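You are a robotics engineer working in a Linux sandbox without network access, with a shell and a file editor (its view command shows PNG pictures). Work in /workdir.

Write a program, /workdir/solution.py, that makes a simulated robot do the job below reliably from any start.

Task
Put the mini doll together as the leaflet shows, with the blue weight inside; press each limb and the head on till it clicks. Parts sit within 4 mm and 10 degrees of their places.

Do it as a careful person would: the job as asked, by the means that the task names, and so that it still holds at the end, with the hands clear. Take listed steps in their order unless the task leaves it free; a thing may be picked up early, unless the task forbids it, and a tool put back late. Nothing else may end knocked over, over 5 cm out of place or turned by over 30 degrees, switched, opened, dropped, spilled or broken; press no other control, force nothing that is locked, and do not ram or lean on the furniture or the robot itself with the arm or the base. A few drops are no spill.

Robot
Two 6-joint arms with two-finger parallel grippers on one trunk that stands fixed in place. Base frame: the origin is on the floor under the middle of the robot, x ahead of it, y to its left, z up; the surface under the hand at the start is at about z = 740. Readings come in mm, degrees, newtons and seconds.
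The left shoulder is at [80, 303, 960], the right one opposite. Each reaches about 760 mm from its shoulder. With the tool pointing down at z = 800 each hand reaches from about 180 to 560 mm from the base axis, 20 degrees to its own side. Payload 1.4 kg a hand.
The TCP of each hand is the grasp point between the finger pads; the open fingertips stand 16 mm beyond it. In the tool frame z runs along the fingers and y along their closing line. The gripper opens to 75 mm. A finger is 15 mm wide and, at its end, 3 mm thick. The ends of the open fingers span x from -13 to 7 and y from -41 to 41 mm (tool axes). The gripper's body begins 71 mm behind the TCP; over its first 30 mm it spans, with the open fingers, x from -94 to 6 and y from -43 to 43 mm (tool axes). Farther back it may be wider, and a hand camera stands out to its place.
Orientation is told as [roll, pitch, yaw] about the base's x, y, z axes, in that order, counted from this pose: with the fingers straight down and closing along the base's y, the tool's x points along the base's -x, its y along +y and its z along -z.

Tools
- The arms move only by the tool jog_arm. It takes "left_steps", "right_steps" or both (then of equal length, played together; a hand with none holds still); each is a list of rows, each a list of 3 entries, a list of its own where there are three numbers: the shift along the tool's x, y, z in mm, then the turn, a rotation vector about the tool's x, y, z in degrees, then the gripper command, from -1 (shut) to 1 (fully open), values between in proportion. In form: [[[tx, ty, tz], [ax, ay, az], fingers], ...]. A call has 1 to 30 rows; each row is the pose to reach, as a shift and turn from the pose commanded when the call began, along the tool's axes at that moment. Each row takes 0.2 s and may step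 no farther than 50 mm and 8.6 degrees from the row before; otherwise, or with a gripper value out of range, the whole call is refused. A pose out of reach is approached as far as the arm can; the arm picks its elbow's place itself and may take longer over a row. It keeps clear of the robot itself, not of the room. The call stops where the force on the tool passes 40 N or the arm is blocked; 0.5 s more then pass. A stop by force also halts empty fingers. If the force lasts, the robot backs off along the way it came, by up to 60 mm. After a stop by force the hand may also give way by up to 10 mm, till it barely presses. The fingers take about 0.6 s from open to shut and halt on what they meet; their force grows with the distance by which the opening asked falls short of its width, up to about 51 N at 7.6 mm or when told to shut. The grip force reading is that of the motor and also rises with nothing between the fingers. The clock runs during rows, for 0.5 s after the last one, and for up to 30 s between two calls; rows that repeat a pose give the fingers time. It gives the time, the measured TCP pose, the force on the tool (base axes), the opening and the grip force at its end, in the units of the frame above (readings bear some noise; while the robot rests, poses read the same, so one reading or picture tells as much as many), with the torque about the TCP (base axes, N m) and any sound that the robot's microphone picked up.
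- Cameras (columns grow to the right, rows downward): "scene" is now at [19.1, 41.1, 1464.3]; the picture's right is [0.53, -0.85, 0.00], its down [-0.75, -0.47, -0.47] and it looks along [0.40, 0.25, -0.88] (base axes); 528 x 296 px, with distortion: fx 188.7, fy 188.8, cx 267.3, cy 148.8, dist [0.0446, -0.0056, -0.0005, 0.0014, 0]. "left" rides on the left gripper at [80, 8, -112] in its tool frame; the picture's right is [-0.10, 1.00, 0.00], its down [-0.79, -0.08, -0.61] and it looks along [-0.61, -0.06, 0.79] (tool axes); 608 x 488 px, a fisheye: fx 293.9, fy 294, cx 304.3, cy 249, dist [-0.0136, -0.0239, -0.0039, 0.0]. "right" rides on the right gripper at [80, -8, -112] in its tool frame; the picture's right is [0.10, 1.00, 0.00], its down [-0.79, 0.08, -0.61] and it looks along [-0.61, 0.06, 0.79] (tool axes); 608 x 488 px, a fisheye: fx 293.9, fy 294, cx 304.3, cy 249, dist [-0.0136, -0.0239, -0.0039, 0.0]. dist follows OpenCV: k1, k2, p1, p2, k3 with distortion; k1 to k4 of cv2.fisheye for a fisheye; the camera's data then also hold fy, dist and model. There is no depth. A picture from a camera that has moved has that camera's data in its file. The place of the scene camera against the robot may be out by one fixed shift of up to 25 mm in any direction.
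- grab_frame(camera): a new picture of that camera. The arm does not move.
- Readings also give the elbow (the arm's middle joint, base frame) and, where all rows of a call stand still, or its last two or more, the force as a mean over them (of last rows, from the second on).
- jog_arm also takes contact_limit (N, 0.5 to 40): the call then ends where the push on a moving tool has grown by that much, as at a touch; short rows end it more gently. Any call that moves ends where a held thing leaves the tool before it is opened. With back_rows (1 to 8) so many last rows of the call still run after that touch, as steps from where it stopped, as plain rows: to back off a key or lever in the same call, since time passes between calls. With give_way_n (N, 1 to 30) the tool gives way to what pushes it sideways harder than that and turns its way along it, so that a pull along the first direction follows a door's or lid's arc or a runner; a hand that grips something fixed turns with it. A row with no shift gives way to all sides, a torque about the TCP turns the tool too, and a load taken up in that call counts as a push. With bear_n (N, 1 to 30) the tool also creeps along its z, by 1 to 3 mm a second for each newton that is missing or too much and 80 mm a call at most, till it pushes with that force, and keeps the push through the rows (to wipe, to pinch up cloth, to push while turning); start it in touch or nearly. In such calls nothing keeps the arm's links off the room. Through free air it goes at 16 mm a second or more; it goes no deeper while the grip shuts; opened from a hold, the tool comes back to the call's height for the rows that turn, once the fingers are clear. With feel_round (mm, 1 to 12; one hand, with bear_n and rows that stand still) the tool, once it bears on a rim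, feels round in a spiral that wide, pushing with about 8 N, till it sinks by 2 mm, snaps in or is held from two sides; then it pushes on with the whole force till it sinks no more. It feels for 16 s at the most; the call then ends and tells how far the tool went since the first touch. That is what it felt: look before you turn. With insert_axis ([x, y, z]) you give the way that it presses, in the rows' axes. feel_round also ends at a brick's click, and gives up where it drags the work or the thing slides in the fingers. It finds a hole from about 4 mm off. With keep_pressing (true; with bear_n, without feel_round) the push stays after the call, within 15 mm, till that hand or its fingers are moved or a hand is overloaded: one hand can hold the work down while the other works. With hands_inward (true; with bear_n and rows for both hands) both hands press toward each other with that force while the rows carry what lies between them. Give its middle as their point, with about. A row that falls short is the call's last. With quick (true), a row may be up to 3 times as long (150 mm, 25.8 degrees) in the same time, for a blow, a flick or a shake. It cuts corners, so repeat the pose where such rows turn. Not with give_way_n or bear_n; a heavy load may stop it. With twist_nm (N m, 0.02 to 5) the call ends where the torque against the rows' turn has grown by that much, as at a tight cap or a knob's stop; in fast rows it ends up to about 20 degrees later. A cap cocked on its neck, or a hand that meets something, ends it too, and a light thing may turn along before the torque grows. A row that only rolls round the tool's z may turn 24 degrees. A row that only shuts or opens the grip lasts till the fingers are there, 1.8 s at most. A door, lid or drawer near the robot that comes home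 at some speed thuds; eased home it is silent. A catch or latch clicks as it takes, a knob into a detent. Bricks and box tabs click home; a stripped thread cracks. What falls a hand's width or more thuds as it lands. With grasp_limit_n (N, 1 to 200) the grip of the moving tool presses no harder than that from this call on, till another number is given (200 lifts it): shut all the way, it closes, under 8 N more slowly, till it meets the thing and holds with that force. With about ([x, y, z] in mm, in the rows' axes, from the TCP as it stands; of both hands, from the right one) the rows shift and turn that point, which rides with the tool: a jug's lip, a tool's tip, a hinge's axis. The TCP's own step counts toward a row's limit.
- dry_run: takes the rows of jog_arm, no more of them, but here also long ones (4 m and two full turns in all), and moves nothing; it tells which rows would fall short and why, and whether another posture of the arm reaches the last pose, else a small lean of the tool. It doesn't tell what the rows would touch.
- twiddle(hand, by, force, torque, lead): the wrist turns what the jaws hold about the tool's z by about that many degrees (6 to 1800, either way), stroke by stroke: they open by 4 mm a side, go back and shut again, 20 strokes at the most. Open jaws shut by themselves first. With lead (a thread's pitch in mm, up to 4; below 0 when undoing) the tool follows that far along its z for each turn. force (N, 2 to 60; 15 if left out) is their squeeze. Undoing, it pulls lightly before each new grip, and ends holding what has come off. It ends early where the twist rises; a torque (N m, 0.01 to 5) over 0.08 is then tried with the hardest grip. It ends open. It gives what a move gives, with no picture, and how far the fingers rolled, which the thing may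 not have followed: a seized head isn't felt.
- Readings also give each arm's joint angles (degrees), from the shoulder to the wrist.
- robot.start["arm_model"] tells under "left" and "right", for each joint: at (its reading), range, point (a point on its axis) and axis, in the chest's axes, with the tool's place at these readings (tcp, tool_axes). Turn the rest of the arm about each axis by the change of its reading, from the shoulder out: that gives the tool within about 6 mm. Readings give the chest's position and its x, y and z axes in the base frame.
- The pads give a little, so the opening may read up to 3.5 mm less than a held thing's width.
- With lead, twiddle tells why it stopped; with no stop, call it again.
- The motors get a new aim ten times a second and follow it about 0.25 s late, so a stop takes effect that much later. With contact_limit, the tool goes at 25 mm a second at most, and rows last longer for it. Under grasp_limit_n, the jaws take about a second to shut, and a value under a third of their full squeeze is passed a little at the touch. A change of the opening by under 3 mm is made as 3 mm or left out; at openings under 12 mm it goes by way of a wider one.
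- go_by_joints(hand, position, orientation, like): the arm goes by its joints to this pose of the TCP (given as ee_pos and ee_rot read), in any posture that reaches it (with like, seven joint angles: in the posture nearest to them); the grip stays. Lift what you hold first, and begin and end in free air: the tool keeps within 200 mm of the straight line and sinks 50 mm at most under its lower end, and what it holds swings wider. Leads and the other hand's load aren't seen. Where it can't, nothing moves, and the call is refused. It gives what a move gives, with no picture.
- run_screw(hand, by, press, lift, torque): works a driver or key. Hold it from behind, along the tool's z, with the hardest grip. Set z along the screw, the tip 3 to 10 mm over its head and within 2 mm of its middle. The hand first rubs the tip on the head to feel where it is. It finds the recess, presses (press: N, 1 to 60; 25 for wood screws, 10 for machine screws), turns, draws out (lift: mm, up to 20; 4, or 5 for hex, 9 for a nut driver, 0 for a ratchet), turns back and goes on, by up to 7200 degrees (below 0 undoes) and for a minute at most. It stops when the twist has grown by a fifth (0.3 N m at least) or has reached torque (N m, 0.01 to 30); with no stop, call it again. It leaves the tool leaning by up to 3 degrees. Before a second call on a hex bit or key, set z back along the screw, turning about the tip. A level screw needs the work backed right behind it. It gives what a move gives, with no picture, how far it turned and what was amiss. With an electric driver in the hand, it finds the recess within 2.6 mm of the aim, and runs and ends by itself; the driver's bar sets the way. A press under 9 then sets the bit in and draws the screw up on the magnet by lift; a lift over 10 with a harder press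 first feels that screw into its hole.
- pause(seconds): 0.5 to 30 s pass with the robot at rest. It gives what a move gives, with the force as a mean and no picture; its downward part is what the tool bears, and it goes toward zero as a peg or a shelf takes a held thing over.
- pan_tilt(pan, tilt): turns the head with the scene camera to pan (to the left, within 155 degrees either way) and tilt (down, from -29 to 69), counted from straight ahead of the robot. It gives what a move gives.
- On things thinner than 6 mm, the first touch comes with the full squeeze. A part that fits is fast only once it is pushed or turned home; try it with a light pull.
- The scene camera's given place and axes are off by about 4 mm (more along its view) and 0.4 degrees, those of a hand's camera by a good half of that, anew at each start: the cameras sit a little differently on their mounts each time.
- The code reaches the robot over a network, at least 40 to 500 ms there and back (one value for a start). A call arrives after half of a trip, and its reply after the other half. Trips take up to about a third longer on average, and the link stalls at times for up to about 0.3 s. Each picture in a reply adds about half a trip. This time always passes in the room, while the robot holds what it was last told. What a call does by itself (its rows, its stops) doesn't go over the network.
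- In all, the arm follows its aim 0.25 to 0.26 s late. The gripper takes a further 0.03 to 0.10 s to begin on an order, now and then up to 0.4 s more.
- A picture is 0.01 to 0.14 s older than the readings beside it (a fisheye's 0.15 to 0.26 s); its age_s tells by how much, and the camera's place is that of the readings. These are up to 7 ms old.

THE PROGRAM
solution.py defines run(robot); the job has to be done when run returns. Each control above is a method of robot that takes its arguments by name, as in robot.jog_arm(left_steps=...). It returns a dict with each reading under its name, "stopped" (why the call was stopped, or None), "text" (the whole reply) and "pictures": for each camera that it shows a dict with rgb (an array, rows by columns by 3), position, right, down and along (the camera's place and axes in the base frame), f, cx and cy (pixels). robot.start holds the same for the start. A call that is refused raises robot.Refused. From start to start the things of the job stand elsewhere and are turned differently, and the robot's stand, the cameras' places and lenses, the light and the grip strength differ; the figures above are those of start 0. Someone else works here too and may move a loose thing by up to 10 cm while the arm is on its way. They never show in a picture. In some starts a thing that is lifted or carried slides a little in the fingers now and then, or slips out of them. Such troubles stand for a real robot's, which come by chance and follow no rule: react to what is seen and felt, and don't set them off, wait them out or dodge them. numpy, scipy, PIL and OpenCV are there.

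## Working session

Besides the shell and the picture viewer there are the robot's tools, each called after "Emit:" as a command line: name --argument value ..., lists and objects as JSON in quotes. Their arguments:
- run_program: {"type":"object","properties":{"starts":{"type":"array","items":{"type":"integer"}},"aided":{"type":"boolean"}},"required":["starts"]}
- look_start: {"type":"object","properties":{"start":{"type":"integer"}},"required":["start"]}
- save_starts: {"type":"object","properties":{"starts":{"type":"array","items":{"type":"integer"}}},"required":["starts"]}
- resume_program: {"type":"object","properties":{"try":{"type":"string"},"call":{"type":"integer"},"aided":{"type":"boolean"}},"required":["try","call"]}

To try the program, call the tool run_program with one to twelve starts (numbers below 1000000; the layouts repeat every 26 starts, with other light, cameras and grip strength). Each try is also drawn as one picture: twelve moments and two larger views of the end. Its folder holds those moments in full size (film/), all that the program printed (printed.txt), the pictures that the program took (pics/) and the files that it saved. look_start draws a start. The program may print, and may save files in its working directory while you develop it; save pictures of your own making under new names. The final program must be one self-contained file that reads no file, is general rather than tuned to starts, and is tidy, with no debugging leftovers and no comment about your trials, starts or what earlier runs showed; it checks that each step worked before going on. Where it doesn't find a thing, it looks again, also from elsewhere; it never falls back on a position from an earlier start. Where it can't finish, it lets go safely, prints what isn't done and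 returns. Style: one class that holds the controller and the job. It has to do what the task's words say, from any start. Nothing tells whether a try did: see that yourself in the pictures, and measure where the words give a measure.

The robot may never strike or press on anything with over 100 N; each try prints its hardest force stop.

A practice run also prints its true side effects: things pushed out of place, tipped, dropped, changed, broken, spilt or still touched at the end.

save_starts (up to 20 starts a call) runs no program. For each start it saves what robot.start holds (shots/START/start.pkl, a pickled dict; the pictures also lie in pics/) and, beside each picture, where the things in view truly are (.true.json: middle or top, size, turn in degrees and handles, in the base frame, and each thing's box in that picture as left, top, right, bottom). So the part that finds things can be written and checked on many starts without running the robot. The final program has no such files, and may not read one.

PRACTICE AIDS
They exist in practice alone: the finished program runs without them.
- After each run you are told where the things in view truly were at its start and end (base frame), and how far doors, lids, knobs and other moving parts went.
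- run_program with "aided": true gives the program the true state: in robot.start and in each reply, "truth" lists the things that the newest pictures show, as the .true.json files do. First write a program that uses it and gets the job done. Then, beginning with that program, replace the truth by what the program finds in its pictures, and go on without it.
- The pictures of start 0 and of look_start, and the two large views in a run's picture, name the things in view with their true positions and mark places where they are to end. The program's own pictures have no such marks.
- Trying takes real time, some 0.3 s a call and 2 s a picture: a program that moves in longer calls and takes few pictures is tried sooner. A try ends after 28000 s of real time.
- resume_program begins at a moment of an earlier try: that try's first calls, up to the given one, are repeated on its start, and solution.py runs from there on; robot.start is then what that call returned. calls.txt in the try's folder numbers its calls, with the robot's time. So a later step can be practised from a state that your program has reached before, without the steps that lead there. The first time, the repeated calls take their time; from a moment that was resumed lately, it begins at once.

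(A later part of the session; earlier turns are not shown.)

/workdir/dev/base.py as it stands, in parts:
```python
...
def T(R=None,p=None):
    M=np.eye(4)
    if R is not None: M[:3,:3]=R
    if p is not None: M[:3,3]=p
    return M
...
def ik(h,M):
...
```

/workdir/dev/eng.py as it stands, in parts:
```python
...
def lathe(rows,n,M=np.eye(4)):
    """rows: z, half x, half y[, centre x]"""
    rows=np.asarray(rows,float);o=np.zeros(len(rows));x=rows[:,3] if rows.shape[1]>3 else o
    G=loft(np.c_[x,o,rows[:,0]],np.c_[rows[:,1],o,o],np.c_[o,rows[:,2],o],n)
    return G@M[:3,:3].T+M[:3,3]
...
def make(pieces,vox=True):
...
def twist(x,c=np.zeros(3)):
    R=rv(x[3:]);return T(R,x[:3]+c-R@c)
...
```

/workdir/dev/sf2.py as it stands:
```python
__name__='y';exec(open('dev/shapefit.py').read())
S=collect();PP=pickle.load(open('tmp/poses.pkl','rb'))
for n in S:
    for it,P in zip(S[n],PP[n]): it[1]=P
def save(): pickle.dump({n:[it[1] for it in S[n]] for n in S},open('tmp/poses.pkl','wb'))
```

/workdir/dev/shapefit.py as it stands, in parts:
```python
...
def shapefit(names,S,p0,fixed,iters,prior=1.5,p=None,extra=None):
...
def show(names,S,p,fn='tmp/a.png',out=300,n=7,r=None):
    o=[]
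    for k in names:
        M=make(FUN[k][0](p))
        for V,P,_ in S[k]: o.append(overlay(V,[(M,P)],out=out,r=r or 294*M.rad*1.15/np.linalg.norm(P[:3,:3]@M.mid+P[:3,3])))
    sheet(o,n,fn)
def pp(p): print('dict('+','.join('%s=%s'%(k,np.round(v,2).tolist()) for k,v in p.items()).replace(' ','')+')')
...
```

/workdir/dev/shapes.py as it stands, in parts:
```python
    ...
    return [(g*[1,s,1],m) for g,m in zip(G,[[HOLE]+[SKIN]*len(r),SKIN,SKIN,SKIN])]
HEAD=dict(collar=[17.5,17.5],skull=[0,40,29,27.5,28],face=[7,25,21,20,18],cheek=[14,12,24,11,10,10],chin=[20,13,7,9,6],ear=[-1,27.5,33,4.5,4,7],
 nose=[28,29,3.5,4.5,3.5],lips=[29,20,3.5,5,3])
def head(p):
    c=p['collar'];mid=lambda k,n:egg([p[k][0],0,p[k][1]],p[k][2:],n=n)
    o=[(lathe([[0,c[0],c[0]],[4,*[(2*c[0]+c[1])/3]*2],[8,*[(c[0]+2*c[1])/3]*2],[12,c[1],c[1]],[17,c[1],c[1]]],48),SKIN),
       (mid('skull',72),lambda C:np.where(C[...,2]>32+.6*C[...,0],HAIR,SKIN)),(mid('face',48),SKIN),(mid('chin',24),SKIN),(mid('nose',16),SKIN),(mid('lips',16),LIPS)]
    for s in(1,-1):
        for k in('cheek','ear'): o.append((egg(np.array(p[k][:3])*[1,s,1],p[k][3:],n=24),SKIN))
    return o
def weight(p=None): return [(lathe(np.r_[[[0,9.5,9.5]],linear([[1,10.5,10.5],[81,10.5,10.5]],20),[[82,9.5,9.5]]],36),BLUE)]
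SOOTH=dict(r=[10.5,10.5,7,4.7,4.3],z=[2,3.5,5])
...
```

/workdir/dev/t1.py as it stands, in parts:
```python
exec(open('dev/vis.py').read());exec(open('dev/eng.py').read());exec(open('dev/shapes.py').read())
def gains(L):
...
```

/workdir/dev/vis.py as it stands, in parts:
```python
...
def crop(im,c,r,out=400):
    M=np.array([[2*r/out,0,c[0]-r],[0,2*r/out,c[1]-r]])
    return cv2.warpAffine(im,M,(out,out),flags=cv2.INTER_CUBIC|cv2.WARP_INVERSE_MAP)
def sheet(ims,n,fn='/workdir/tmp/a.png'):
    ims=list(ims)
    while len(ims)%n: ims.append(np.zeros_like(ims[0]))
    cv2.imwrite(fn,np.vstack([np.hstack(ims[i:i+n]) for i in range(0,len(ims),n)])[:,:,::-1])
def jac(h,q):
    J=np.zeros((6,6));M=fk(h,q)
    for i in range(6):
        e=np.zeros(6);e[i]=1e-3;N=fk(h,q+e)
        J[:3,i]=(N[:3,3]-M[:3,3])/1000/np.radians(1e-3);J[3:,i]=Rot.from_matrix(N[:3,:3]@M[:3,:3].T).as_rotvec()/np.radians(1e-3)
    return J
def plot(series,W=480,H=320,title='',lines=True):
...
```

Emit:
run_program --starts '[0]' --aided true

```text
start 0: the program ran to its end; ended at 218 s after 171 calls; force stops 0; side effects: none; picture: runs/008_start0/film.png
truly, at the start (base frame, mm): mini doll torso middle [356.0, 137.0, 788.0], turned 31.0 degrees; body weight middle [318.0, 423.0, 781.0], turned 127.0 degrees; mini doll leg middle [373.0, 279.0, 758.0], turned -21.0 degrees; mini doll leg middle [387.0, -19.0, 758.0], turned 19.0 degrees; mini doll arm middle [528.0, 319.0, 750.0], turned -172.0 degrees; mini doll arm middle [573.0, 56.0, 750.0], turned -159.0 degrees; mini doll head middle [477.0, 162.0, 774.0], turned -143.0 degrees; magnetic soother middle [275.0, 152.0, 748.0], turned -89.0 degrees
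truly, at the end (base frame, mm): mini doll torso middle [356.0, 137.0, 788.0], turned 31.0 degrees; body weight middle [318.0, 423.0, 781.0], turned 127.0 degrees; mini doll leg middle [373.0, 279.0, 758.0], turned -21.0 degrees; mini doll leg middle [387.0, -19.0, 758.0], turned 19.0 degrees; mini doll arm middle [528.0, 319.0, 750.0], turned -172.0 degrees; mini doll arm middle [573.0, 56.0, 750.0], turned -159.0 degrees; mini doll head middle [477.0, 162.0, 774.0], turned -143.0 degrees; magnetic soother middle [275.0, 152.0, 748.0], turned -89.0 degrees; pink baby t-shirt middle [484.0, -450.0, 742.0], its own corners (two of the hem, then the upper outer ends) [[317.0, -603.0, 742.0], [288.0, -335.0, 745.0], [549.0, -232.0, 743.0], [593.0, -648.0, 743.0]], the middle of its top edge [643.0, -433.0, 742.0], 100% lying open
angles: [43.5, 39.4, 0.0, 106.1, 33.8, 90.5, 3.8]
right_elbow: [196.1, -171.0, 1164.3]
right joints allow a turn about the tool's z of: [120.0, -120.0]
chest position: [-0.3, -0.1, 960.1]
chest axes: [[1.0, 0.0, 0.0002], [0.0, 1.0, 0.0], [-0.0002, 0.0, 1.0]]
head pan, tilt: [32.3, 61.8]
bear dq [-0.16 -2.61 -0.91  4.19 -0.45 -0.46] dp [-1.7 -1.6 19.8] z 755.2 F [-4.3, -1.4, 16.0] [-0.02, -0.08, -0.02]
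clock: 215.3
left_ee_pos: [334.4, 349.7, 994.8]
left_ee_rot: [0.3, -0.3, -0.1]
left_contact_force: [-0.3, 0.2, 0.5]
left_mean force: [0.07, 0.04, -0.06]
left_torque: [0.0, 0.0, -0.01]
left_grip_width: 74.9
left_finger_force: 0.0
left_joint angles: [-8.7, 10.7, 0.0, 89.4, 79.5, 90.3, -8.8]
left_elbow: [127.9, 310.0, 1218.9]
right_ee_pos: [301.6, -68.1, 754.1]
right_ee_rot: [-0.5, -0.1, 39.7]
right_contact_force: [-3.7, -2.1, 25.1]
right_mean force: [-3.85, -2.59, 23.64]
right_still pressing with: 25
right_torque: [0.07, -0.22, -0.05]
right_grip_width: 0.0
right_finger_force: 31.8
right_joint angles: [43.6, 40.0, 0.0, 105.4, 34.5, 90.5, 3.8]
right_elbow: [198.0, -169.0, 1161.8]
right joints allow a turn about the tool's z of: [120.0, -120.0]
chest position: [-0.4, -0.1, 960.1]
chest axes: [[1.0, 0.0, 0.0003], [0.0, 1.0, 0.0], [-0.0003, 0.0, 1.0]]
head pan, tilt: [32.3, 61.8]
bear dq [-0.23 -3.26 -0.14  3.47 -0.51 -0.53] dp [-1.6 -1.9 20.9] z 754.1 F [-3.7, -2.1, 25.1] [0.07, -0.22, -0.05]
clock: 216.8
left_ee_pos: [334.4, 349.7, 994.8]
left_ee_rot: [0.3, -0.3, -0.1]
left_contact_force: [0.4, 0.5, 0.4]
left_mean force: [0.05, -0.09, -0.02]
left_torque: [0.02, -0.03, 0.02]
left_grip_width: 74.9
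left_finger_force: 0.2
left_joint angles: [-8.7, 10.7, 0.0, 89.4, 79.5, 90.3, -8.8]
left_elbow: [127.9, 310.0, 1218.9]
right_ee_pos: [301.7, -68.0, 754.7]
right_ee_rot: [-0.5, -0.1, 39.7]
right_contact_force: [-2.3, -1.6, 20.1]
right_mean force: [-1.78, -0.46, 19.72]
right_torque: [-0.01, -0.18, -0.05]
right_grip_width: 0.0
right_finger_force: 32.4
right_joint angles: [43.5, 40.0, 0.0, 105.3, 34.6, 90.5, 3.8]
right_elbow: [197.1, -169.0, 1161.9]
right joints allow a turn about the tool's z of: [120.0, -120.0]
chest position: [-0.3, -0.1, 960.1]
chest axes: [[1.0, 0.0, 0.0002], [0.0, 1.0, 0.0], [-0.0002, 0.0, 1.0]]
head pan, tilt: [32.3, 61.8]
after dq [-0.23 -3.2  -0.07  3.34 -0.51 -0.53] dp [-1.7 -2.  20.3] z 754.7 F [-2.3, -1.6, 20.1] [-0.01, -0.18, -0.05]
after dq [-0.15 -2.43 -0.91  2.61 -0.45 -0.45] dp [ 2.6  2.6 17.6] z 757.4 F [1.7, 3.3, -0.6] [-0.04, -0.01, -0.05]
```

```bash
cd /workdir; grep -E '^[0-9] ' runs/008_start0/printed.txt | cut -c1-170
```

```text
0 free dq [-0.4   0.9   0.55 -0.83  0.26 -0.6 ] dp [ 0.2 -4.7 -7.1] z 785.1 F [-0.6, 0.9, 0.4] [0.0, 0.05, -0.05]
0 down dq [-0.45  0.78  0.4  -0.76  0.17 -0.65] dp [ 1.  -4.  -5.9] z 779.9 F [-0.9, 0.3, 1.2] [0.0, 0.08, -0.02]
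0 down dq [-0.45  0.81  0.36 -0.65  0.16 -0.75] dp [ 0.8 -4.3 -5.9] z 775.9 F [-0.7, 1.0, 1.6] [-0.01, 0.03, -0.05]
0 down dq [-0.44  0.75  0.54 -0.87  0.17 -0.74] dp [ 0.6 -4.4 -6.2] z 772.2 F [-0.1, 0.6, 0.6] [-0.02, 0.05, -0.03]
0 down dq [-0.42  0.86  0.55 -0.89  0.16 -0.72] dp [ 0.2 -4.6 -6.8] z 768.8 F [-0.4, 0.7, 1.8] [0.01, 0.01, -0.04]
0 down dq [-0.36  0.83  0.39 -0.71  0.16 -0.66] dp [ 0.2 -4.1 -6.1] z 764.1 F [-0.5, 0.9, 1.0] [0.0, 0.06, -0.04]
0 down dq [-0.38  0.67  0.62 -0.87  0.17 -0.68] dp [ 0.  -4.5 -5.9] z 759.9 F [-0.5, 0.4, 1.0] [0.0, 0.05, -0.06]
0 down dq [-0.39  0.93  0.36 -0.78  0.16 -0.69] dp [ 0.3 -4.2 -6.6] z 756.6 F [-0.4, 0.9, 3.3] [-0.03, -0.02, -0.01]
0 down dq [-0.39  1.5   0.45 -1.43  0.16 -0.69] dp [  0.3  -4.2 -10.4] z 756.4 F [-1.9, 0.4, 5.2] [0.03, -0.06, -0.01]
0 down dq [-0.39  2.05  0.52 -2.06  0.16 -0.69] dp [  0.3  -4.2 -14.1] z 756.1 F [-1.1, 0.4, 7.8] [-0.01, -0.1, -0.04]
0 down dq [-0.4   2.62  0.61 -2.72  0.16 -0.7 ] dp [  0.3  -4.3 -17.9] z 755.9 F [-2.0, 0.2, 10.9] [0.02, -0.09, -0.02]
0 down dq [-0.4   3.19  0.66 -3.34  0.16 -0.7 ] dp [  0.3  -4.3 -21.6] z 755.6 F [-2.3, -1.1, 13.0] [0.05, -0.12, -0.03]
0 down dq [-0.38  3.78  0.64 -3.91  0.16 -0.67] dp [  0.3  -4.1 -25.2] z 755.2 F [-2.6, -0.5, 14.8] [0.02, -0.15, -0.02]
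0 down dq [-0.37  4.21  0.92 -4.81  0.18 -0.67] dp [  0.3  -4.1 -28.9] z 754.9 F [-3.6, -1.6, 17.5] [0.07, -0.2, -0.03]
0 down dq [-0.37  4.74  1.05 -5.57  0.19 -0.67] dp [  0.3  -4.1 -32.7] z 754.7 F [-4.1, -1.6, 19.3] [0.06, -0.14, -0.03]
0 down dq [-0.41  5.2   1.32 -6.51  0.2  -0.71] dp [  0.5  -4.4 -36.6] z 754.6 F [-4.4, -2.5, 21.2] [0.09, -0.17, -0.04]
0 down dq [-0.42  5.63  1.58 -7.39  0.21 -0.72] dp [  0.5  -4.5 -40.3] z 754.3 F [-4.1, -1.7, 24.8] [0.03, -0.18, 0.0]
0 side dq [-0.92  5.59  1.36 -7.92  0.36 -1.02] dp [  5.9  -4.4 -40.4] z 754.4 F [-4.4, -0.2, 22.5] [0.01, -0.16, -0.02]
0 side dq [-1.16  5.43  1.31 -8.68  1.02 -1.26] dp [ 11.3  -4.2 -40.6] z 754.6 F [-4.7, -1.0, 22.4] [0.02, -0.16, 0.03]
0 side dq [-0.1   5.14  2.44 -8.33  1.05 -0.1 ] dp [  0.2  -4.9 -40.6] z 754.6 F [0.8, 0.3, 24.6] [0.02, -0.03, 0.0]
0 side dq [ 0.1   5.49  1.61 -8.17  0.57  0.3 ] dp [  1.2   0.  -40.7] z 754.7 F [-0.6, -2.6, 23.5] [0.05, -0.11, 0.05]
0 side dq [ 0.22  5.25  1.64 -8.91 -0.25  0.43] dp [  1.7   5.  -40.5] z 754.5 F [-3.1, -2.3, 23.3] [0.08, -0.13, 0.04]
0 side dq [-0.71  4.92  2.74 -8.69 -0.33 -0.71] dp [  0.4  -4.8 -40.3] z 754.3 F [0.2, 1.7, 24.3] [-0.1, -0.09, 0.03]
0 up dq [-0.66  3.89  2.49 -7.19 -0.24 -0.66] dp [  0.4  -4.7 -32.9] z 754.9 F [0.5, 3.5, 20.3] [-0.05, -0.04, 0.01]
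0 up dq [-0.66  2.79  2.31 -5.81 -0.25 -0.66] dp [  0.4  -4.6 -25.4] z 755.4 F [1.0, 2.5, 15.9] [-0.04, -0.1, 0.01]
0 up dq [-0.59  1.78  2.04 -4.32 -0.17 -0.59] dp [  0.1  -4.6 -18.1] z 756.1 F [1.7, 3.6, 10.8] [-0.08, -0.07, 0.01]
0 up dq [-0.53  0.72  1.76 -2.89 -0.07 -0.53] dp [  0.   -4.5 -10.6] z 756.6 F [2.3, 3.6, 6.1] [-0.07, -0.02, 0.01]
0 up dq [-0.44 -0.03  0.97 -0.93  0.1  -0.44] dp [ 0.1 -4.3 -3. ] z 757.0 F [1.6, 3.2, 1.8] [-0.01, -0.02, 0.01]
0 up dq [-0.33 -0.98  0.51  0.18  0.12 -0.43] dp [ 1.1 -2.5  4.2] z 757.8 F [1.7, 2.9, -1.6] [0.05, -0.02, -0.03]
0 up dq [-0.27 -0.88 -0.03  0.42  0.13 -0.47] dp [ 2.6 -0.7  5.2] z 764.8 F [1.3, 1.2, -1.4] [0.04, -0.02, 0.0]
0 up dq [-0.2  -0.81 -0.29  0.31  0.15 -0.4 ] dp [3.7 0.9 5.4] z 772.6 F [-0.3, 0.7, -1.9] [0.06, -0.03, -0.05]
1 free dq [-0.2   0.47  0.15 -0.    0.21  0.12] dp [-0.8 -3.1 -3.4] z 781.4 F [-0.4, 0.9, 2.1] [-0.04, 0.01, 0.03]
1 down dq [-0.08  0.62  0.18 -0.46  0.38  0.26] dp [-0.3 -2.2 -3.3] z 777.3 F [0.2, 0.8, 1.7] [-0.05, 0.06, 0.02]
1 down dq [-0.1   0.55  0.11 -0.33  0.31  0.18] dp [-0.2 -2.  -2.9] z 772.9 F [-0.4, 1.3, 1.1] [-0.04, 0.05, 0.03]
1 down dq [-0.15  0.55  0.13 -0.46  0.18  0.13] dp [ 0.  -1.8 -2.7] z 768.7 F [-0.2, -0.1, 1.4] [-0.01, 0.02, 0.03]
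1 down dq [-0.07  0.62  0.2  -0.49  0.33  0.2 ] dp [-0.6 -2.2 -3.3] z 765.3 F [-0.1, 0.9, 1.4] [-0.03, 0.03, 0.03]
1 down dq [-0.07  0.62  0.15 -0.44  0.33  0.2 ] dp [-0.5 -2.1 -3.2] z 761.2 F [0.3, 0.3, 1.8] [-0.04, 0.0, 0.04]
1 down dq [-0.11  1.26  0.14 -0.97  0.29  0.18] dp [-0.6 -2.4 -5.7] z 759.7 F [-2.2, -1.6, 7.8] [-0.06, 0.11, 0.06]
1 down dq [-0.13  2.24 -0.05 -1.57  0.19  0.1 ] dp [-0.6 -2.3 -9.4] z 759.4 F [-5.6, -3.4, 13.0] [-0.13, 0.14, 0.0]
1 down dq [-0.18  3.2  -0.37 -1.91  0.13  0.09] dp [ -0.4  -2.3 -13. ] z 759.0 F [-8.8, -7.1, 20.1] [-0.14, 0.14, 0.03]
1 down dq [-0.11  4.12 -0.72 -2.17  0.25  0.17] dp [ -0.4  -2.1 -16.5] z 758.5 F [-13.4, -9.5, 27.7] [-0.19, 0.15, -0.02]
1 up dq [-0.13  2.1  -0.64 -0.23  0.24  0.15] dp [-0.4 -2.2 -9.3] z 759.3 F [-9.3, -5.8, 15.1] [-0.1, 0.07, -0.01]
1 up dq [-0.1   0.15 -0.66  1.74  0.26  0.18] dp [-0.5 -2.1 -2.2] z 760.2 F [-3.2, -0.7, 2.2] [0.04, -0.05, 0.02]
1 up dq [-0.2  -0.58 -0.54  0.33  0.17  0.16] dp [4.7 2.1 4.8] z 761.2 F [0.2, 0.4, -1.7] [0.05, -0.06, 0.05]
1 up dq [-0.18 -0.43 -0.48  0.32  0.2   0.12] dp [3.9 1.4 3.8] z 770.2 F [-0.5, 0.0, -2.0] [0.02, -0.03, 0.03]
1 up dq [-0.09 -0.53 -0.51  0.46  0.26  0.19] dp [3.6 1.7 4.3] z 777.7 F [-0.1, 0.1, -1.3] [0.01, 0.0, 0.0]
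2 free dq [-0.15  0.48  0.55 -0.48 -0.57 -0.52] dp [-2.6 -0.9 -3.6] z 781.6 F [-0.1, 0.7, 0.7] [-0.07, 0.03, -0.01]
2 down dq [-0.2   0.28  0.66 -0.67 -0.56 -0.58] dp [-1.9 -0.9 -3.1] z 777.1 F [0.0, 0.4, 0.5] [-0.08, 0.0, 0.0]
2 down dq [-0.16  0.63  0.43 -0.6  -0.6  -0.54] dp [-2.1 -0.6 -4.3] z 774.3 F [0.0, 0.4, 0.3] [-0.08, 0.02, -0.02]
2 down dq [-0.16  0.51  0.51 -0.69 -0.54 -0.53] dp [-1.9 -0.7 -4. ] z 770.0 F [-0.3, 0.6, 0.5] [-0.1, -0.01, -0.04]
2 down dq [-0.17  0.53  0.47 -0.53 -0.6  -0.56] dp [-2.3 -0.8 -3.7] z 765.7 F [-0.6, 0.7, 1.6] [-0.07, 0.01, -0.02]
2 down dq [-0.11  0.53  0.41 -0.58 -0.53 -0.58] dp [-2.  -0.5 -3.8] z 761.8 F [-0.1, 0.4, 2.3] [-0.11, 0.0, 0.0]
2 down dq [-0.1   0.62  0.35 -0.62 -0.53 -0.57] dp [-1.9 -0.4 -4.2] z 758.2 F [0.0, -0.4, 0.1] [-0.08, 0.02, 0.04]
2 down dq [-0.09  1.13  0.32 -1.02 -0.5  -0.54] dp [-2.2 -0.5 -7.4] z 757.4 F [-0.8, -1.0, 3.3] [-0.06, -0.02, -0.01]
2 down dq [-0.    1.62  0.27 -1.52 -0.2  -0.59] dp [ -2.   -0.8 -11.1] z 757.1 F [-0.5, -1.2, 4.9] [-0.04, -0.07, 0.05]
2 down dq [-0.02  1.99  0.33 -2.08  0.2  -0.61] dp [ -1.6  -1.8 -14.6] z 756.6 F [-0.6, -1.8, 7.1] [-0.04, -0.09, 0.05]
2 down dq [ 0.2   2.24  0.52 -2.86  0.74 -0.53] dp [ -1.7  -2.  -18.2] z 756.2 F [-1.0, -3.1, 8.0] [0.01, -0.08, 0.04]
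2 down dq [ 0.33  2.74  0.48 -3.37  0.94 -0.55] dp [ -2.   -1.9 -21.8] z 755.8 F [0.0, -3.0, 8.4] [-0.02, -0.09, 0.01]
2 down dq [ 0.46  3.16  0.53 -4.03  1.2  -0.55] dp [ -2.1  -1.9 -25.5] z 755.5 F [-0.7, -2.1, 10.4] [0.0, -0.12, 0.06]
2 down dq [ 0.6   3.43  0.76 -4.88  1.52 -0.64] dp [ -2.2  -2.  -29.2] z 755.2 F [0.1, -2.5, 13.7] [0.05, -0.09, 0.04]
2 down dq [ 0.7   3.55  1.27 -6.07  1.76 -0.56] dp [ -2.4  -2.1 -32.9] z 754.9 F [1.0, -4.1, 15.5] [0.02, -0.12, 0.03]
2 down dq [ 0.94  3.95  1.26 -6.68  2.23 -0.61] dp [ -2.6  -2.1 -36.7] z 754.7 F [1.2, -4.3, 15.4] [0.01, -0.1, 0.04]
2 down dq [ 1.13  4.32  1.27 -7.37  2.57 -0.63] dp [ -2.6  -1.9 -40.3] z 754.3 F [2.2, -5.5, 16.9] [0.02, -0.14, 0.1]
2 down dq [ 1.29  4.61  1.38 -8.14  2.89 -0.7 ] dp [ -2.6  -1.8 -43.8] z 753.8 F [1.6, -6.2, 19.3] [0.08, -0.15, 0.09]
2 down dq [ 1.41  4.75  1.81 -9.28  3.13 -0.72] dp [ -2.7  -1.8 -47.5] z 753.5 F [2.7, -6.2, 20.0] [0.02, -0.11, 0.04]
2 down dq [ 1.74  5.13  1.69 -9.89  3.67 -0.75] dp [ -2.7  -1.3 -51.2] z 753.2 F [3.4, -7.0, 21.7] [0.04, -0.11, 0.07]
2 down dq [  1.91   5.44   1.77 -10.66   4.    -0.96] dp [ -2.7  -1.3 -54.9] z 752.9 F [3.5, -7.9, 23.1] [0.09, -0.14, 0.06]
2 up dq [ 1.92  4.14  2.24 -9.83  3.99 -0.94] dp [ -2.9  -1.3 -47.5] z 753.5 F [7.2, -5.1, 20.3] [0.02, -0.02, 0.05]
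2 up dq [ 1.9   3.1   2.24 -8.52  4.09 -0.93] dp [ -2.7  -1.6 -40.1] z 754.1 F [7.4, -6.0, 16.4] [0.05, 0.01, 0.01]
2 up dq [ 1.89  2.31  1.87 -6.81  4.05 -0.95] dp [ -2.6  -1.5 -32.6] z 754.6 F [7.0, -4.7, 14.1] [0.07, 0.04, -0.06]
2 up dq [ 1.74  1.48  1.7  -5.33  3.66 -0.89] dp [ -2.7  -1.4 -25. ] z 755.0 F [6.5, -3.9, 11.2] [0.04, 0.02, -0.05]
2 up dq [ 1.39  0.8   1.46 -3.84  2.97 -0.94] dp [ -2.4  -1.5 -17.6] z 755.6 F [5.5, -2.2, 8.4] [0.04, 0.06, -0.07]
2 up dq [ 0.99  0.15  1.21 -2.5   2.24 -0.93] dp [ -1.7  -1.6 -10.6] z 756.6 F [4.0, -1.5, 4.5] [0.02, 0.05, -0.04]
2 up dq [ 0.85 -0.7   1.05 -1.22  1.89 -0.72] dp [-1.7 -1.4 -3.3] z 757.3 F [3.9, 0.0, 1.9] [0.03, 0.1, -0.08]
2 up dq [ 0.44 -1.42  0.86  0.01  1.02 -0.77] dp [-1.2 -1.2  4. ] z 758.0 F [3.3, 1.3, -1.8] [0.01, 0.09, -0.03]
2 up dq [ 0.42 -1.35  0.69  0.34  0.76 -0.36] dp [-1.8 -0.7  5. ] z 765.0 F [2.4, 0.0, -1.8] [0.05, -0.01, -0.03]
2 up dq [ 0.42 -1.4   0.6   0.48  0.76 -0.35] dp [-1.7 -0.6  5.6] z 772.4 F [1.9, 0.7, -1.7] [0.04, -0.02, -0.04]
3 free dq [0.29 0.7  0.04 0.17 0.75 0.54] dp [-1.3 -1.9 -2.2] z 780.2 F [0.0, -0.4, 1.2] [-0.01, 0.05, 0.0]
3 down dq [ 0.29  0.84 -0.19  0.25  0.75  0.67] dp [-0.9 -1.2 -2.4] z 776.4 F [0.0, 0.3, 1.0] [0.01, 0.03, -0.02]
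3 down dq [ 0.23  0.66 -0.11  0.2   0.78  0.59] dp [-0.5 -1.4 -1.7] z 771.7 F [-1.2, 0.1, 1.4] [-0.04, 0.09, 0.0]
3 down dq [ 0.19  0.41 -0.01  0.18  0.71  0.52] dp [-0.4 -1.4 -0.8] z 766.8 F [-0.7, -0.1, 1.5] [-0.03, 0.04, 0.0]
3 down dq [ 0.19  0.5  -0.13  0.21  0.71  0.52] dp [-0.2 -1.1 -1. ] z 763.0 F [-0.6, -1.4, 0.8] [-0.01, 0.06, 0.01]
3 down dq [ 0.26  0.55 -0.12  0.11  0.72  0.61] dp [-0.4 -0.7 -1.4] z 759.4 F [0.1, -0.9, 1.1] [0.01, 0.08, 0.01]
3 down dq [ 0.28  0.5  -0.13  0.11  0.73  0.51] dp [-0.3 -0.5 -1.1] z 755.1 F [-1.0, -1.1, 1.6] [-0.03, 0.09, 0.02]
3 down dq [ 0.21  0.61 -0.17  0.17  0.7   0.55] dp [-0.3 -1.  -1.5] z 751.5 F [-0.4, -0.5, 1.0] [0.02, 0.04, 0.0]
3 down dq [ 0.2   1.04 -0.26  0.    0.67  0.53] dp [-0.6 -1.4 -3.7] z 749.7 F [-0.4, -0.1, 2.5] [0.02, 0.07, -0.01]
3 down dq [ 0.04  1.43 -0.2  -0.67  0.2   0.48] dp [-0.8 -1.2 -7.3] z 749.3 F [-2.6, -1.4, 5.3] [0.06, 0.05, -0.04]
3 down dq [-0.07  1.9  -0.27 -1.12 -0.21  0.52] dp [ -1.2  -1.  -10.7] z 748.7 F [-2.1, -1.4, 5.6] [0.04, 0.0, -0.02]
3 down dq [-0.28  2.24 -0.18 -1.84 -0.67  0.54] dp [ -1.2  -1.  -14.2] z 748.2 F [-3.3, -0.4, 7.9] [0.04, 0.03, -0.05]
3 down dq [-0.55  2.39  0.16 -2.93 -1.27  0.57] dp [ -1.2  -0.9 -17.9] z 747.9 F [-3.9, 1.1, 9.4] [0.03, 0.0, -0.07]
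3 down dq [-0.71  2.81  0.22 -3.67 -1.53  0.72] dp [ -1.1  -0.9 -21.5] z 747.5 F [-5.2, 0.8, 12.8] [-0.02, 0.0, -0.08]
3 down dq [-0.98  3.09  0.3  -4.4  -2.08  0.77] dp [ -1.   -0.9 -24.9] z 746.9 F [-6.1, 1.6, 14.0] [0.03, -0.06, -0.12]
3 down dq [-1.43  3.25  0.43 -5.34 -2.89  0.65] dp [ -0.4  -0.9 -28.5] z 746.5 F [-7.7, 2.6, 16.1] [0.1, -0.16, -0.03]
3 down dq [-1.59  3.71  0.42 -6.03 -3.15  0.65] dp [ -0.2  -0.9 -32.1] z 746.1 F [-7.8, 1.7, 17.4] [0.08, -0.18, 0.02]
3 down dq [-1.73  3.89  0.75 -7.11 -3.47  0.93] dp [ -0.3  -0.8 -35.6] z 745.6 F [-8.9, 2.4, 17.6] [0.05, -0.2, -0.01]
3 down dq [-2.    4.25  0.7  -7.78 -4.02  0.86] dp [ -0.1  -0.7 -39.2] z 745.2 F [-9.3, 3.6, 20.3] [0.1, -0.2, 0.0]
3 down dq [-2.2   4.68  0.57 -8.32 -4.41  1.18] dp [  0.   -0.5 -42.7] z 744.7 F [-10.1, 4.5, 22.6] [0.09, -0.23, 0.0]
3 up dq [-2.18  3.32  0.97 -7.34 -4.41  1.21] dp [ -0.2  -0.6 -35.4] z 745.4 F [-7.4, 7.9, 18.2] [0.01, -0.14, 0.04]
3 up dq [-2.17  1.98  1.23 -6.15 -4.43  1.22] dp [ -0.4  -0.7 -27.8] z 745.8 F [-6.4, 7.9, 13.9] [-0.12, -0.16, 0.09]
3 up dq [-1.66  1.48  0.9  -4.38 -3.46  1.3 ] dp [ -0.8  -0.6 -20.8] z 746.8 F [-4.6, 6.6, 10.7] [-0.03, -0.14, 0.1]
3 up dq [-1.47  0.67  0.62 -2.62 -2.96  1.27] dp [ -0.8  -0.9 -13.3] z 747.3 F [-3.4, 5.9, 6.7] [-0.04, -0.09, 0.09]
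3 up dq [-1.13 -0.16  0.53 -1.24 -2.32  1.18] dp [-1.  -0.9 -6.2] z 748.2 F [-1.8, 5.1, 4.0] [-0.1, -0.09, 0.09]
3 up dq [-0.65 -0.94  0.41  0.03 -1.46  1.21] dp [-1.2 -0.3  0.8] z 749.2 F [0.1, 3.4, 1.2] [-0.11, -0.02, 0.06]
3 up dq [-0.3  -1.33  0.02  1.09 -0.89  0.85] dp [-0.8  0.7  5.8] z 752.2 F [1.3, 1.4, -1.7] [-0.04, -0.06, 0.03]
3 up dq [-0.26 -1.33  0.08  1.3  -0.84  0.79] dp [-1.5 -0.3  6.1] z 759.9 F [0.4, 2.0, -1.1] [-0.04, -0.07, 0.05]
3 up dq [-0.06 -1.28  0.05  1.32 -0.74  0.81] dp [-2.1  0.3  6.1] z 767.9 F [-0.7, 1.2, -0.8] [0.0, -0.06, 0.04]
3 up dq [-0.   -1.21 -0.22  1.48 -0.74  0.76] dp [-1.8  1.2  6.5] z 775.5 F [0.8, 1.9, -1.1] [-0.03, -0.04, 0.03]
```

```bash
cd /workdir; cat > tmp/k.py <<'E'
exec(open('dev/vis.py').read())
L=pickle.load(open('runs/008_start0/log.pkl','rb'));rec=L[-1];h='right'
D=[];Tq=[]
for r in rec:
    if r['tag'] in('bear','after'): continue
    q=ik(h,r['pose']);dq=ik(h,r['cmd'])-q;J=jac(h,q);tau=-J.T@np.r_[r['f'],r['t']]
    D.append(dq);Tq.append(tau)
D=np.array(D);Tq=np.array(Tq);o=[]
for j in range(6):
    k=np.polyfit(np.radians(D[:,j]),Tq[:,j],1);print(j,k,np.std(Tq[:,j]-np.polyval(k,np.radians(D[:,j]))))
    o.append(plot([(D[:,j],Tq[:,j])],title='j%d'%(j+1),W=420))
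sheet(o,3)
print(len(L),L[0].keys(),[l['tag'] for l in L[:-1]])
E
python tmp/k.py
```

```text
0 [76.68  0.02] 0.25073134032390915
1 [65.27  0.42] 0.9892244139911166
2 [76.64 -0.01] 0.4380399663354356
3 [11.4   0.05] 0.4825126328431243
4 [10.11  0.06] 0.20396055495213786
5 [ 7.38 -0.02] 0.07241455955678847
50 dict_keys(['tag', 'cam', 'pic', 'truth', 'read', 'cmd']) ['0 free', '0 down', '0 down', '0 down', '0 down', '0 down', '0 down', '0 down', '0 down', '0 max', '0 side', '0 side', '0 side', '0 side', '0 side', '0 side', '0 up', '1 free', '1 down', '1 down', '1 down', '1 down', '1 max', '1 up', '2 free', '2 down', '2 down', '2 down', '2 down', '2 down', '2 down', '2 down', '2 down', '2 down', '2 down', '2 max', '2 up', '3 free', '3 down', '3 down', '3 down', '3 down', '3 down', '3 down', '3 down', '3 down', '3 down', '3 max', '3 up']
```

View /workdir/tmp/a.png

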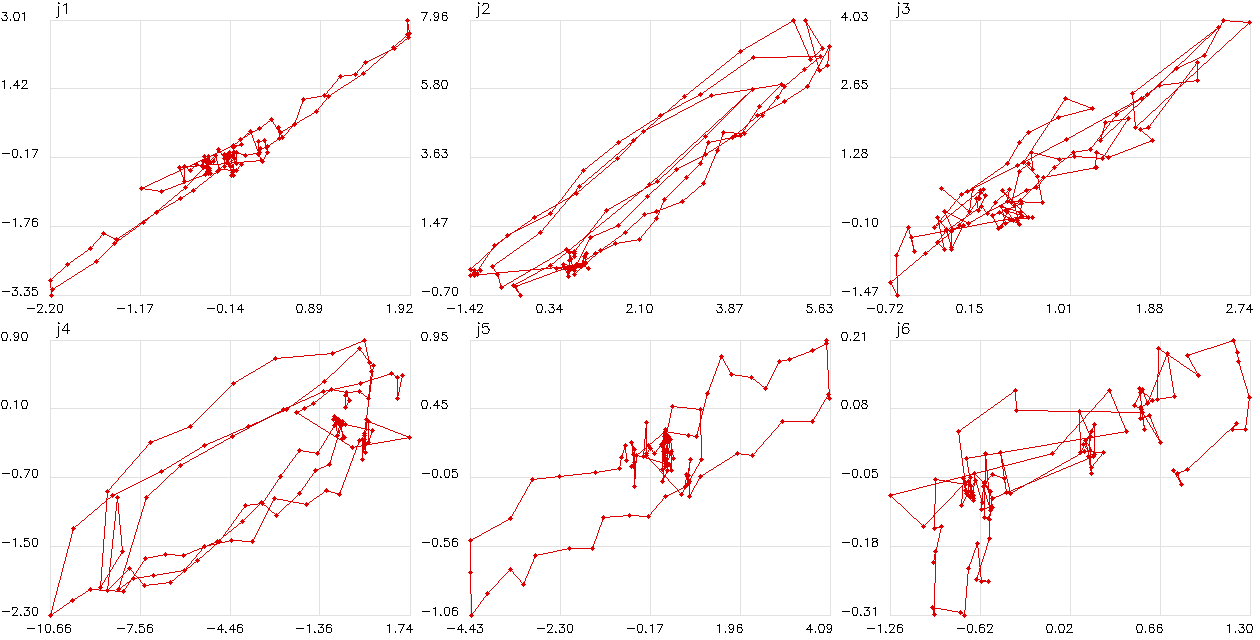

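```bash
cd /workdir; cat > tmp/h.py <<'E'
exec(open('dev/sf2.py').read())
print(len(S['head']),len(S['soother']))
show(['head'],S,HEAD,out=260,n=7)
E
python tmp/h.py
```

```text
20 5
```

View /workdir/tmp/a.png

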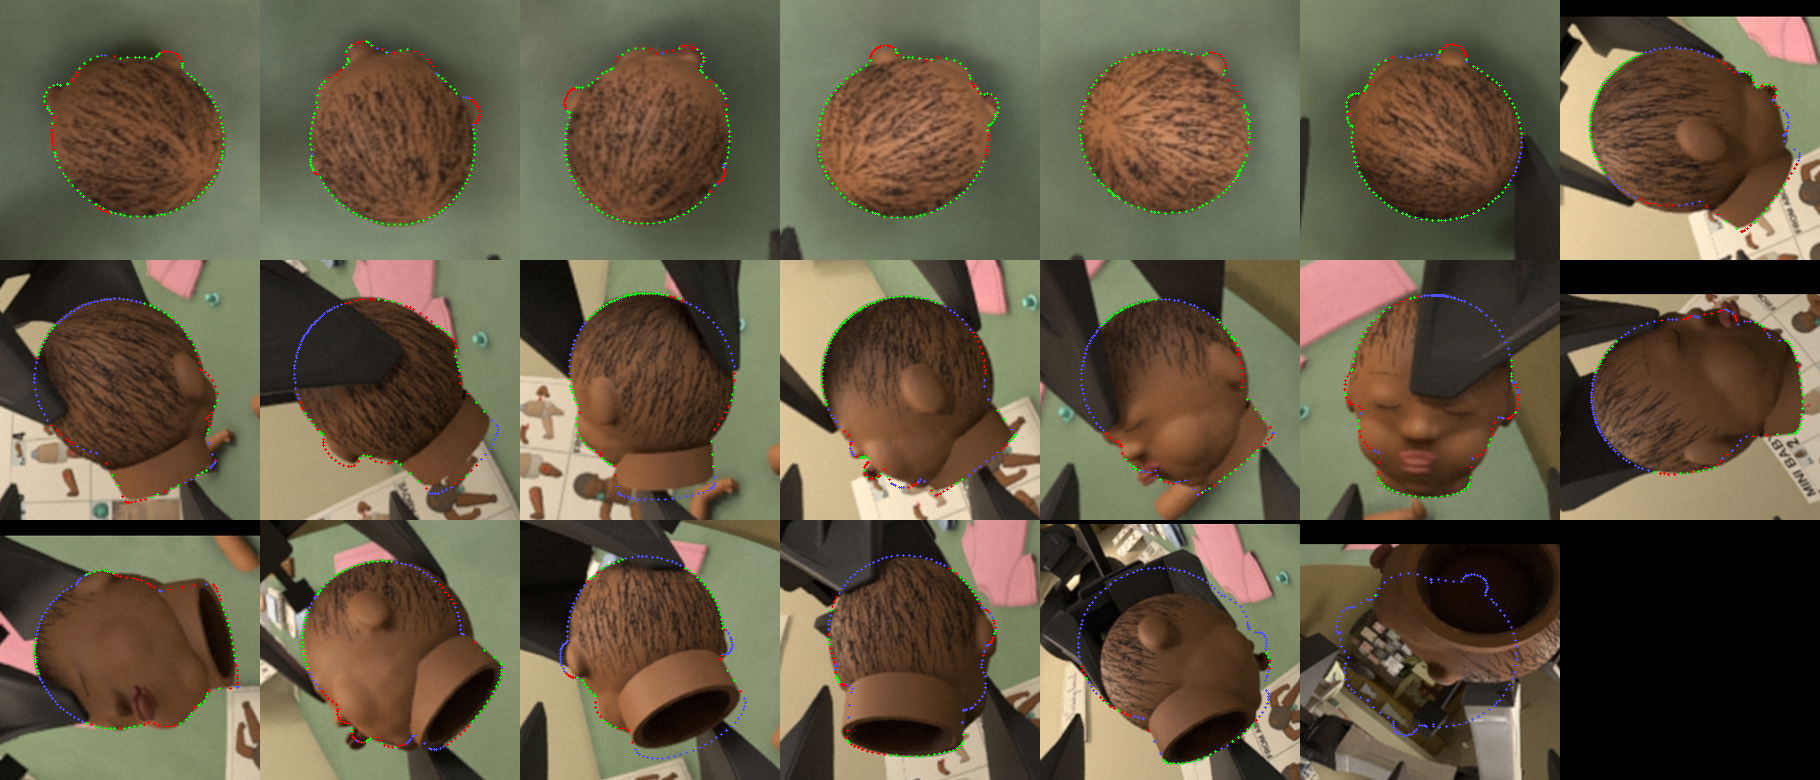

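```bash
cd /workdir; cat > tmp/h.py <<'E'
exec(open('dev/sf2.py').read())
M=make(head(HEAD));o=[]
for i in (0,2,4,6,10,11,12,13,14,15,17,18):
    V,P,_=S['head'][i];c=pix(V,P[:3,:3]@M.mid+P[:3,3]);r=294*M.rad*1.1/np.linalg.norm(P[:3,:3]@M.mid+P[:3,3])
    im=crop(V.rgb,c,r,450);im=(255*(im/255.)**.7).astype(np.uint8);cv2.putText(im,str(i),(5,20),0,.7,(255,255,0),2);o.append(im)
sheet(o,4)
E
python tmp/h.py
```

```text
(no output)
```

View /workdir/tmp/a.png

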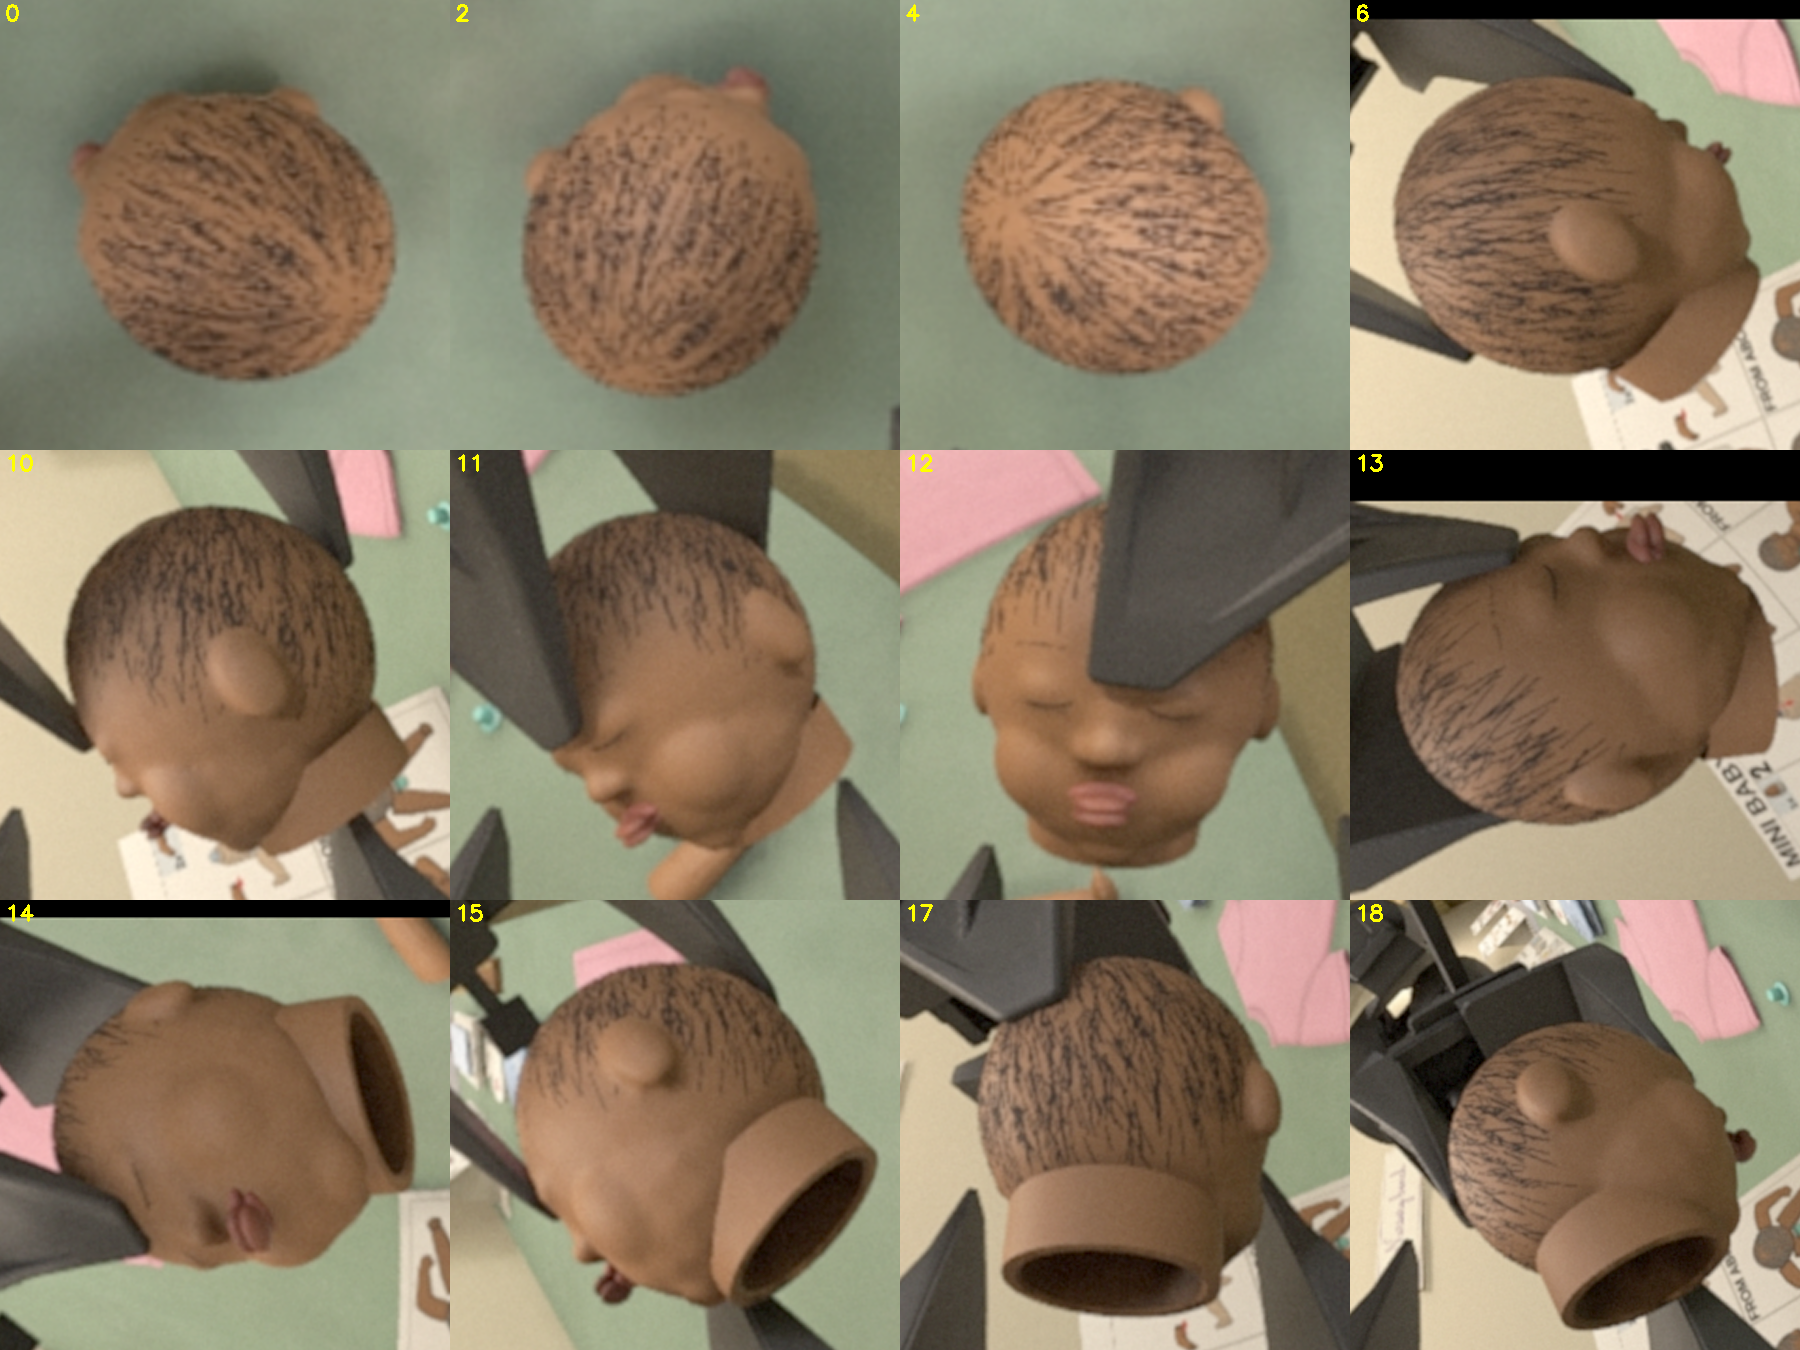

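```bash
cd /workdir; python - <<'E'
s=open('dev/shapes.py').read()
a=s.index('HEAD=dict(');b=s.index('def weight(')
s=s[:a]+'''HEAD=dict(collar=[17.3,17.3,14.3],skull=[0,40,29,27.5,28],bulge=[0,0,0,0.],face=[7,25,21,20,18],cheek=[14,12,24,11,10,10],chin=[17,13,7,9,6],ear=[-2,26.5,33,4.5,4,6.5],
 nose=[27,29,3.5,4.5,3.5],lips=[29,20,3,5,2.5])
def head(p):
    c=p['collar'];mid=lambda k,n:egg([p[k][0],0,p[k][1]],p[k][2:],n=n)
    S=egg([0,0,0],[1,1,1],n=72);x,y,z=np.moveaxis(S,2,0);b=p['bulge']
    S=S*(p['skull'][2:]+(b[0]*x*z+b[1]*z*(1-z*z)+b[2]*x*y*y+b[3]*z*y*y)[...,None])+[p['skull'][0],0,p['skull'][1]]
    r=np.r_[c[2],np.linspace(c[0],c[1],5)]
    o=[(lathe(np.c_[[0,0,4,8,12,17],r,r],48),[HOLE]+[SKIN]*6),(S,lambda C:np.where(C[...,2]>32+.6*C[...,0],HAIR,SKIN)),(mid('face',48),SKIN),(mid('chin',24),SKIN),(mid('nose',16),SKIN),(mid('lips',16),LIPS)]
    for s in(1,-1):
        for k in('cheek','ear'): o.append((egg(np.array(p[k][:3])*[1,s,1],p[k][3:],n=24),SKIN))
    return o
'''+s[b:]
open('dev/shapes.py','w').write(s)
E
cat > tmp/h.py <<'E'
exec(open('dev/sf2.py').read())
from scipy.optimize import least_squares
M0=NS(mid=np.array([1.5,0,34]),rad=None)
import io
old=dict(collar=[17.5,17.5],skull=[0,40,29,27.5,28])
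M=make(head(HEAD))
# landmarks read off the sheet: lips, left ear, right ear, collar centre, nose
LM={0:dict(lips=(88,157),r=(297,100)),2:dict(lips=(745,78),l=(545,168)),4:dict(l=(1200,100)),6:dict(lips=(1718,152),r=(1592,240),c=(1712,340)),
10:dict(lips=(155,825),l=(245,670),c=(340,805)),11:dict(lips=(637,825),l=(775,632),c=(785,800)),12:dict(lips=(1102,803),r=(982,680),l=(1268,700)),
13:dict(lips=(1645,538),r=(1615,785)),14:dict(lips=(250,1220),l=(160,1005),c=(380,1092)),15:dict(lips=(612,1283),l=(638,1050),c=(800,1228)),17:dict(r=(1258,1100),c=(1108,1278)),18:dict(lips=(1740,1143),r=(1548,1090),c=(1648,1275))}
obs=[]
for n,(i,d) in enumerate(LM.items()):
    V,P,_=S['head'][i];c=pix(V,P[:3,:3]@M.mid+P[:3,3]);r=294*M.rad*1.1/np.linalg.norm(P[:3,:3]@M.mid+P[:3,3])
    obs.append((i,V,P,{k:c-r+(np.array(v)-[n%4*450,n//4*450])*2*r/450 for k,v in d.items()},P[:3,:3]@[0,0,40]+P[:3,3]))
def res(x):
    pts=dict(lips=[x[0],0,x[1]],l=[x[2],x[3],x[4]],r=[x[2],-x[3],x[4]],c=[0,0,0]);o=list((x[:5]-[29,20,-2,28,33])/4)
    for n,(i,V,P,d,c) in enumerate(obs):
        t=x[5+6*n:11+6*n];Q=twist(t,c)@P;o+=list(t[:3]/.7)+list(t[3:]/10)
        for k,v in d.items(): o+=list((pix(V,Q[:3,:3]@pts[k]+Q[:3,3])-v)/2)
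    return np.array(o)
x=least_squares(res,np.r_[29,20,-2,28,33,np.zeros(6*len(obs))],loss='soft_l1').x;print(x[:5]);print(x[5:].reshape(-1,6));print(np.abs(res(x)).max())
for n,(i,V,P,d,c) in enumerate(obs): S['head'][i][1]=twist(x[5+6*n:11+6*n],c)@P
p0=dict(HEAD);p0['lips']=[x[0],x[1],3,5,2.5];p0['ear']=[x[2],x[3]-2,x[4],4.5,4,6.5]
S2=dict(head=[S['head'][i] for i in LM])
p=shapefit(['head'],S2,p0,[],[6,5,4,3,3,2,2],prior=2,extra=lambda p:np.array([(p['skull'][1]+p['skull'][4]-68)/.05]))
pp(p);pickle.dump(p,open('tmp/head.pkl','wb'));save()
show(['head'],S2,p,out=330,n=4)
E
python tmp/h.py
```

```text
[30.22 18.9  -0.35 26.99 30.04]
[[ 0.15 -0.03 -0.04  0.17  2.21  3.43]
 [ 0.    0.01 -0.    0.54  1.13 -2.03]
 [ 0.03 -0.09 -0.04  2.58  2.03 -2.27]
 [-0.26  0.11  0.01  4.38 -5.3  -2.96]
 [-0.15 -0.2  -0.06  7.04 -0.41 -1.16]
 [-0.09 -0.17  0.12 13.16 -2.28 -1.17]
 [-0.12 -0.39 -0.33  3.55  1.07 -0.42]
 [ 0.04 -0.02 -0.04 -1.19 -0.69 -2.03]
 [-0.31  0.08  0.57 -2.96  8.62  6.38]
 [-0.32 -0.12  0.21  0.44  2.86  1.81]
 [-0.14 -0.12  0.16 -7.57 -5.99  4.66]
 [ 0.12 -0.1   0.19 19.85 -2.8  -0.18]]
5.813920872853984
6 11 med 0.657 step 1.97
5 12 med 0.383 step 0.93
4 12 med 0.26 step 1.05
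3 12 med 0.198 step 0.61
3 12 med 0.189 step 0.78
2 12 med 0.174 step 0.57
2 12 med 0.168 step 0.52
dict(collar=[17.97,18.87,17.97],skull=[1.14,36.95,30.35,27.57,31.04],bulge=[-0.16,-0.55,-0.08,0.6],face=[9.27,22.69,20.73,22.69,20.89],cheek=[16.59,10.81,21.54,11.46,10.41,11.86],chin=[18.04,10.87,6.86,8.68,9.09],ear=[0.01,27.38,30.25,4.85,3.22,7.16],nose=[28.92,27.75,5.34,4.59,3.44],lips=[32.54,18.1,3.0,4.88,2.67])
```

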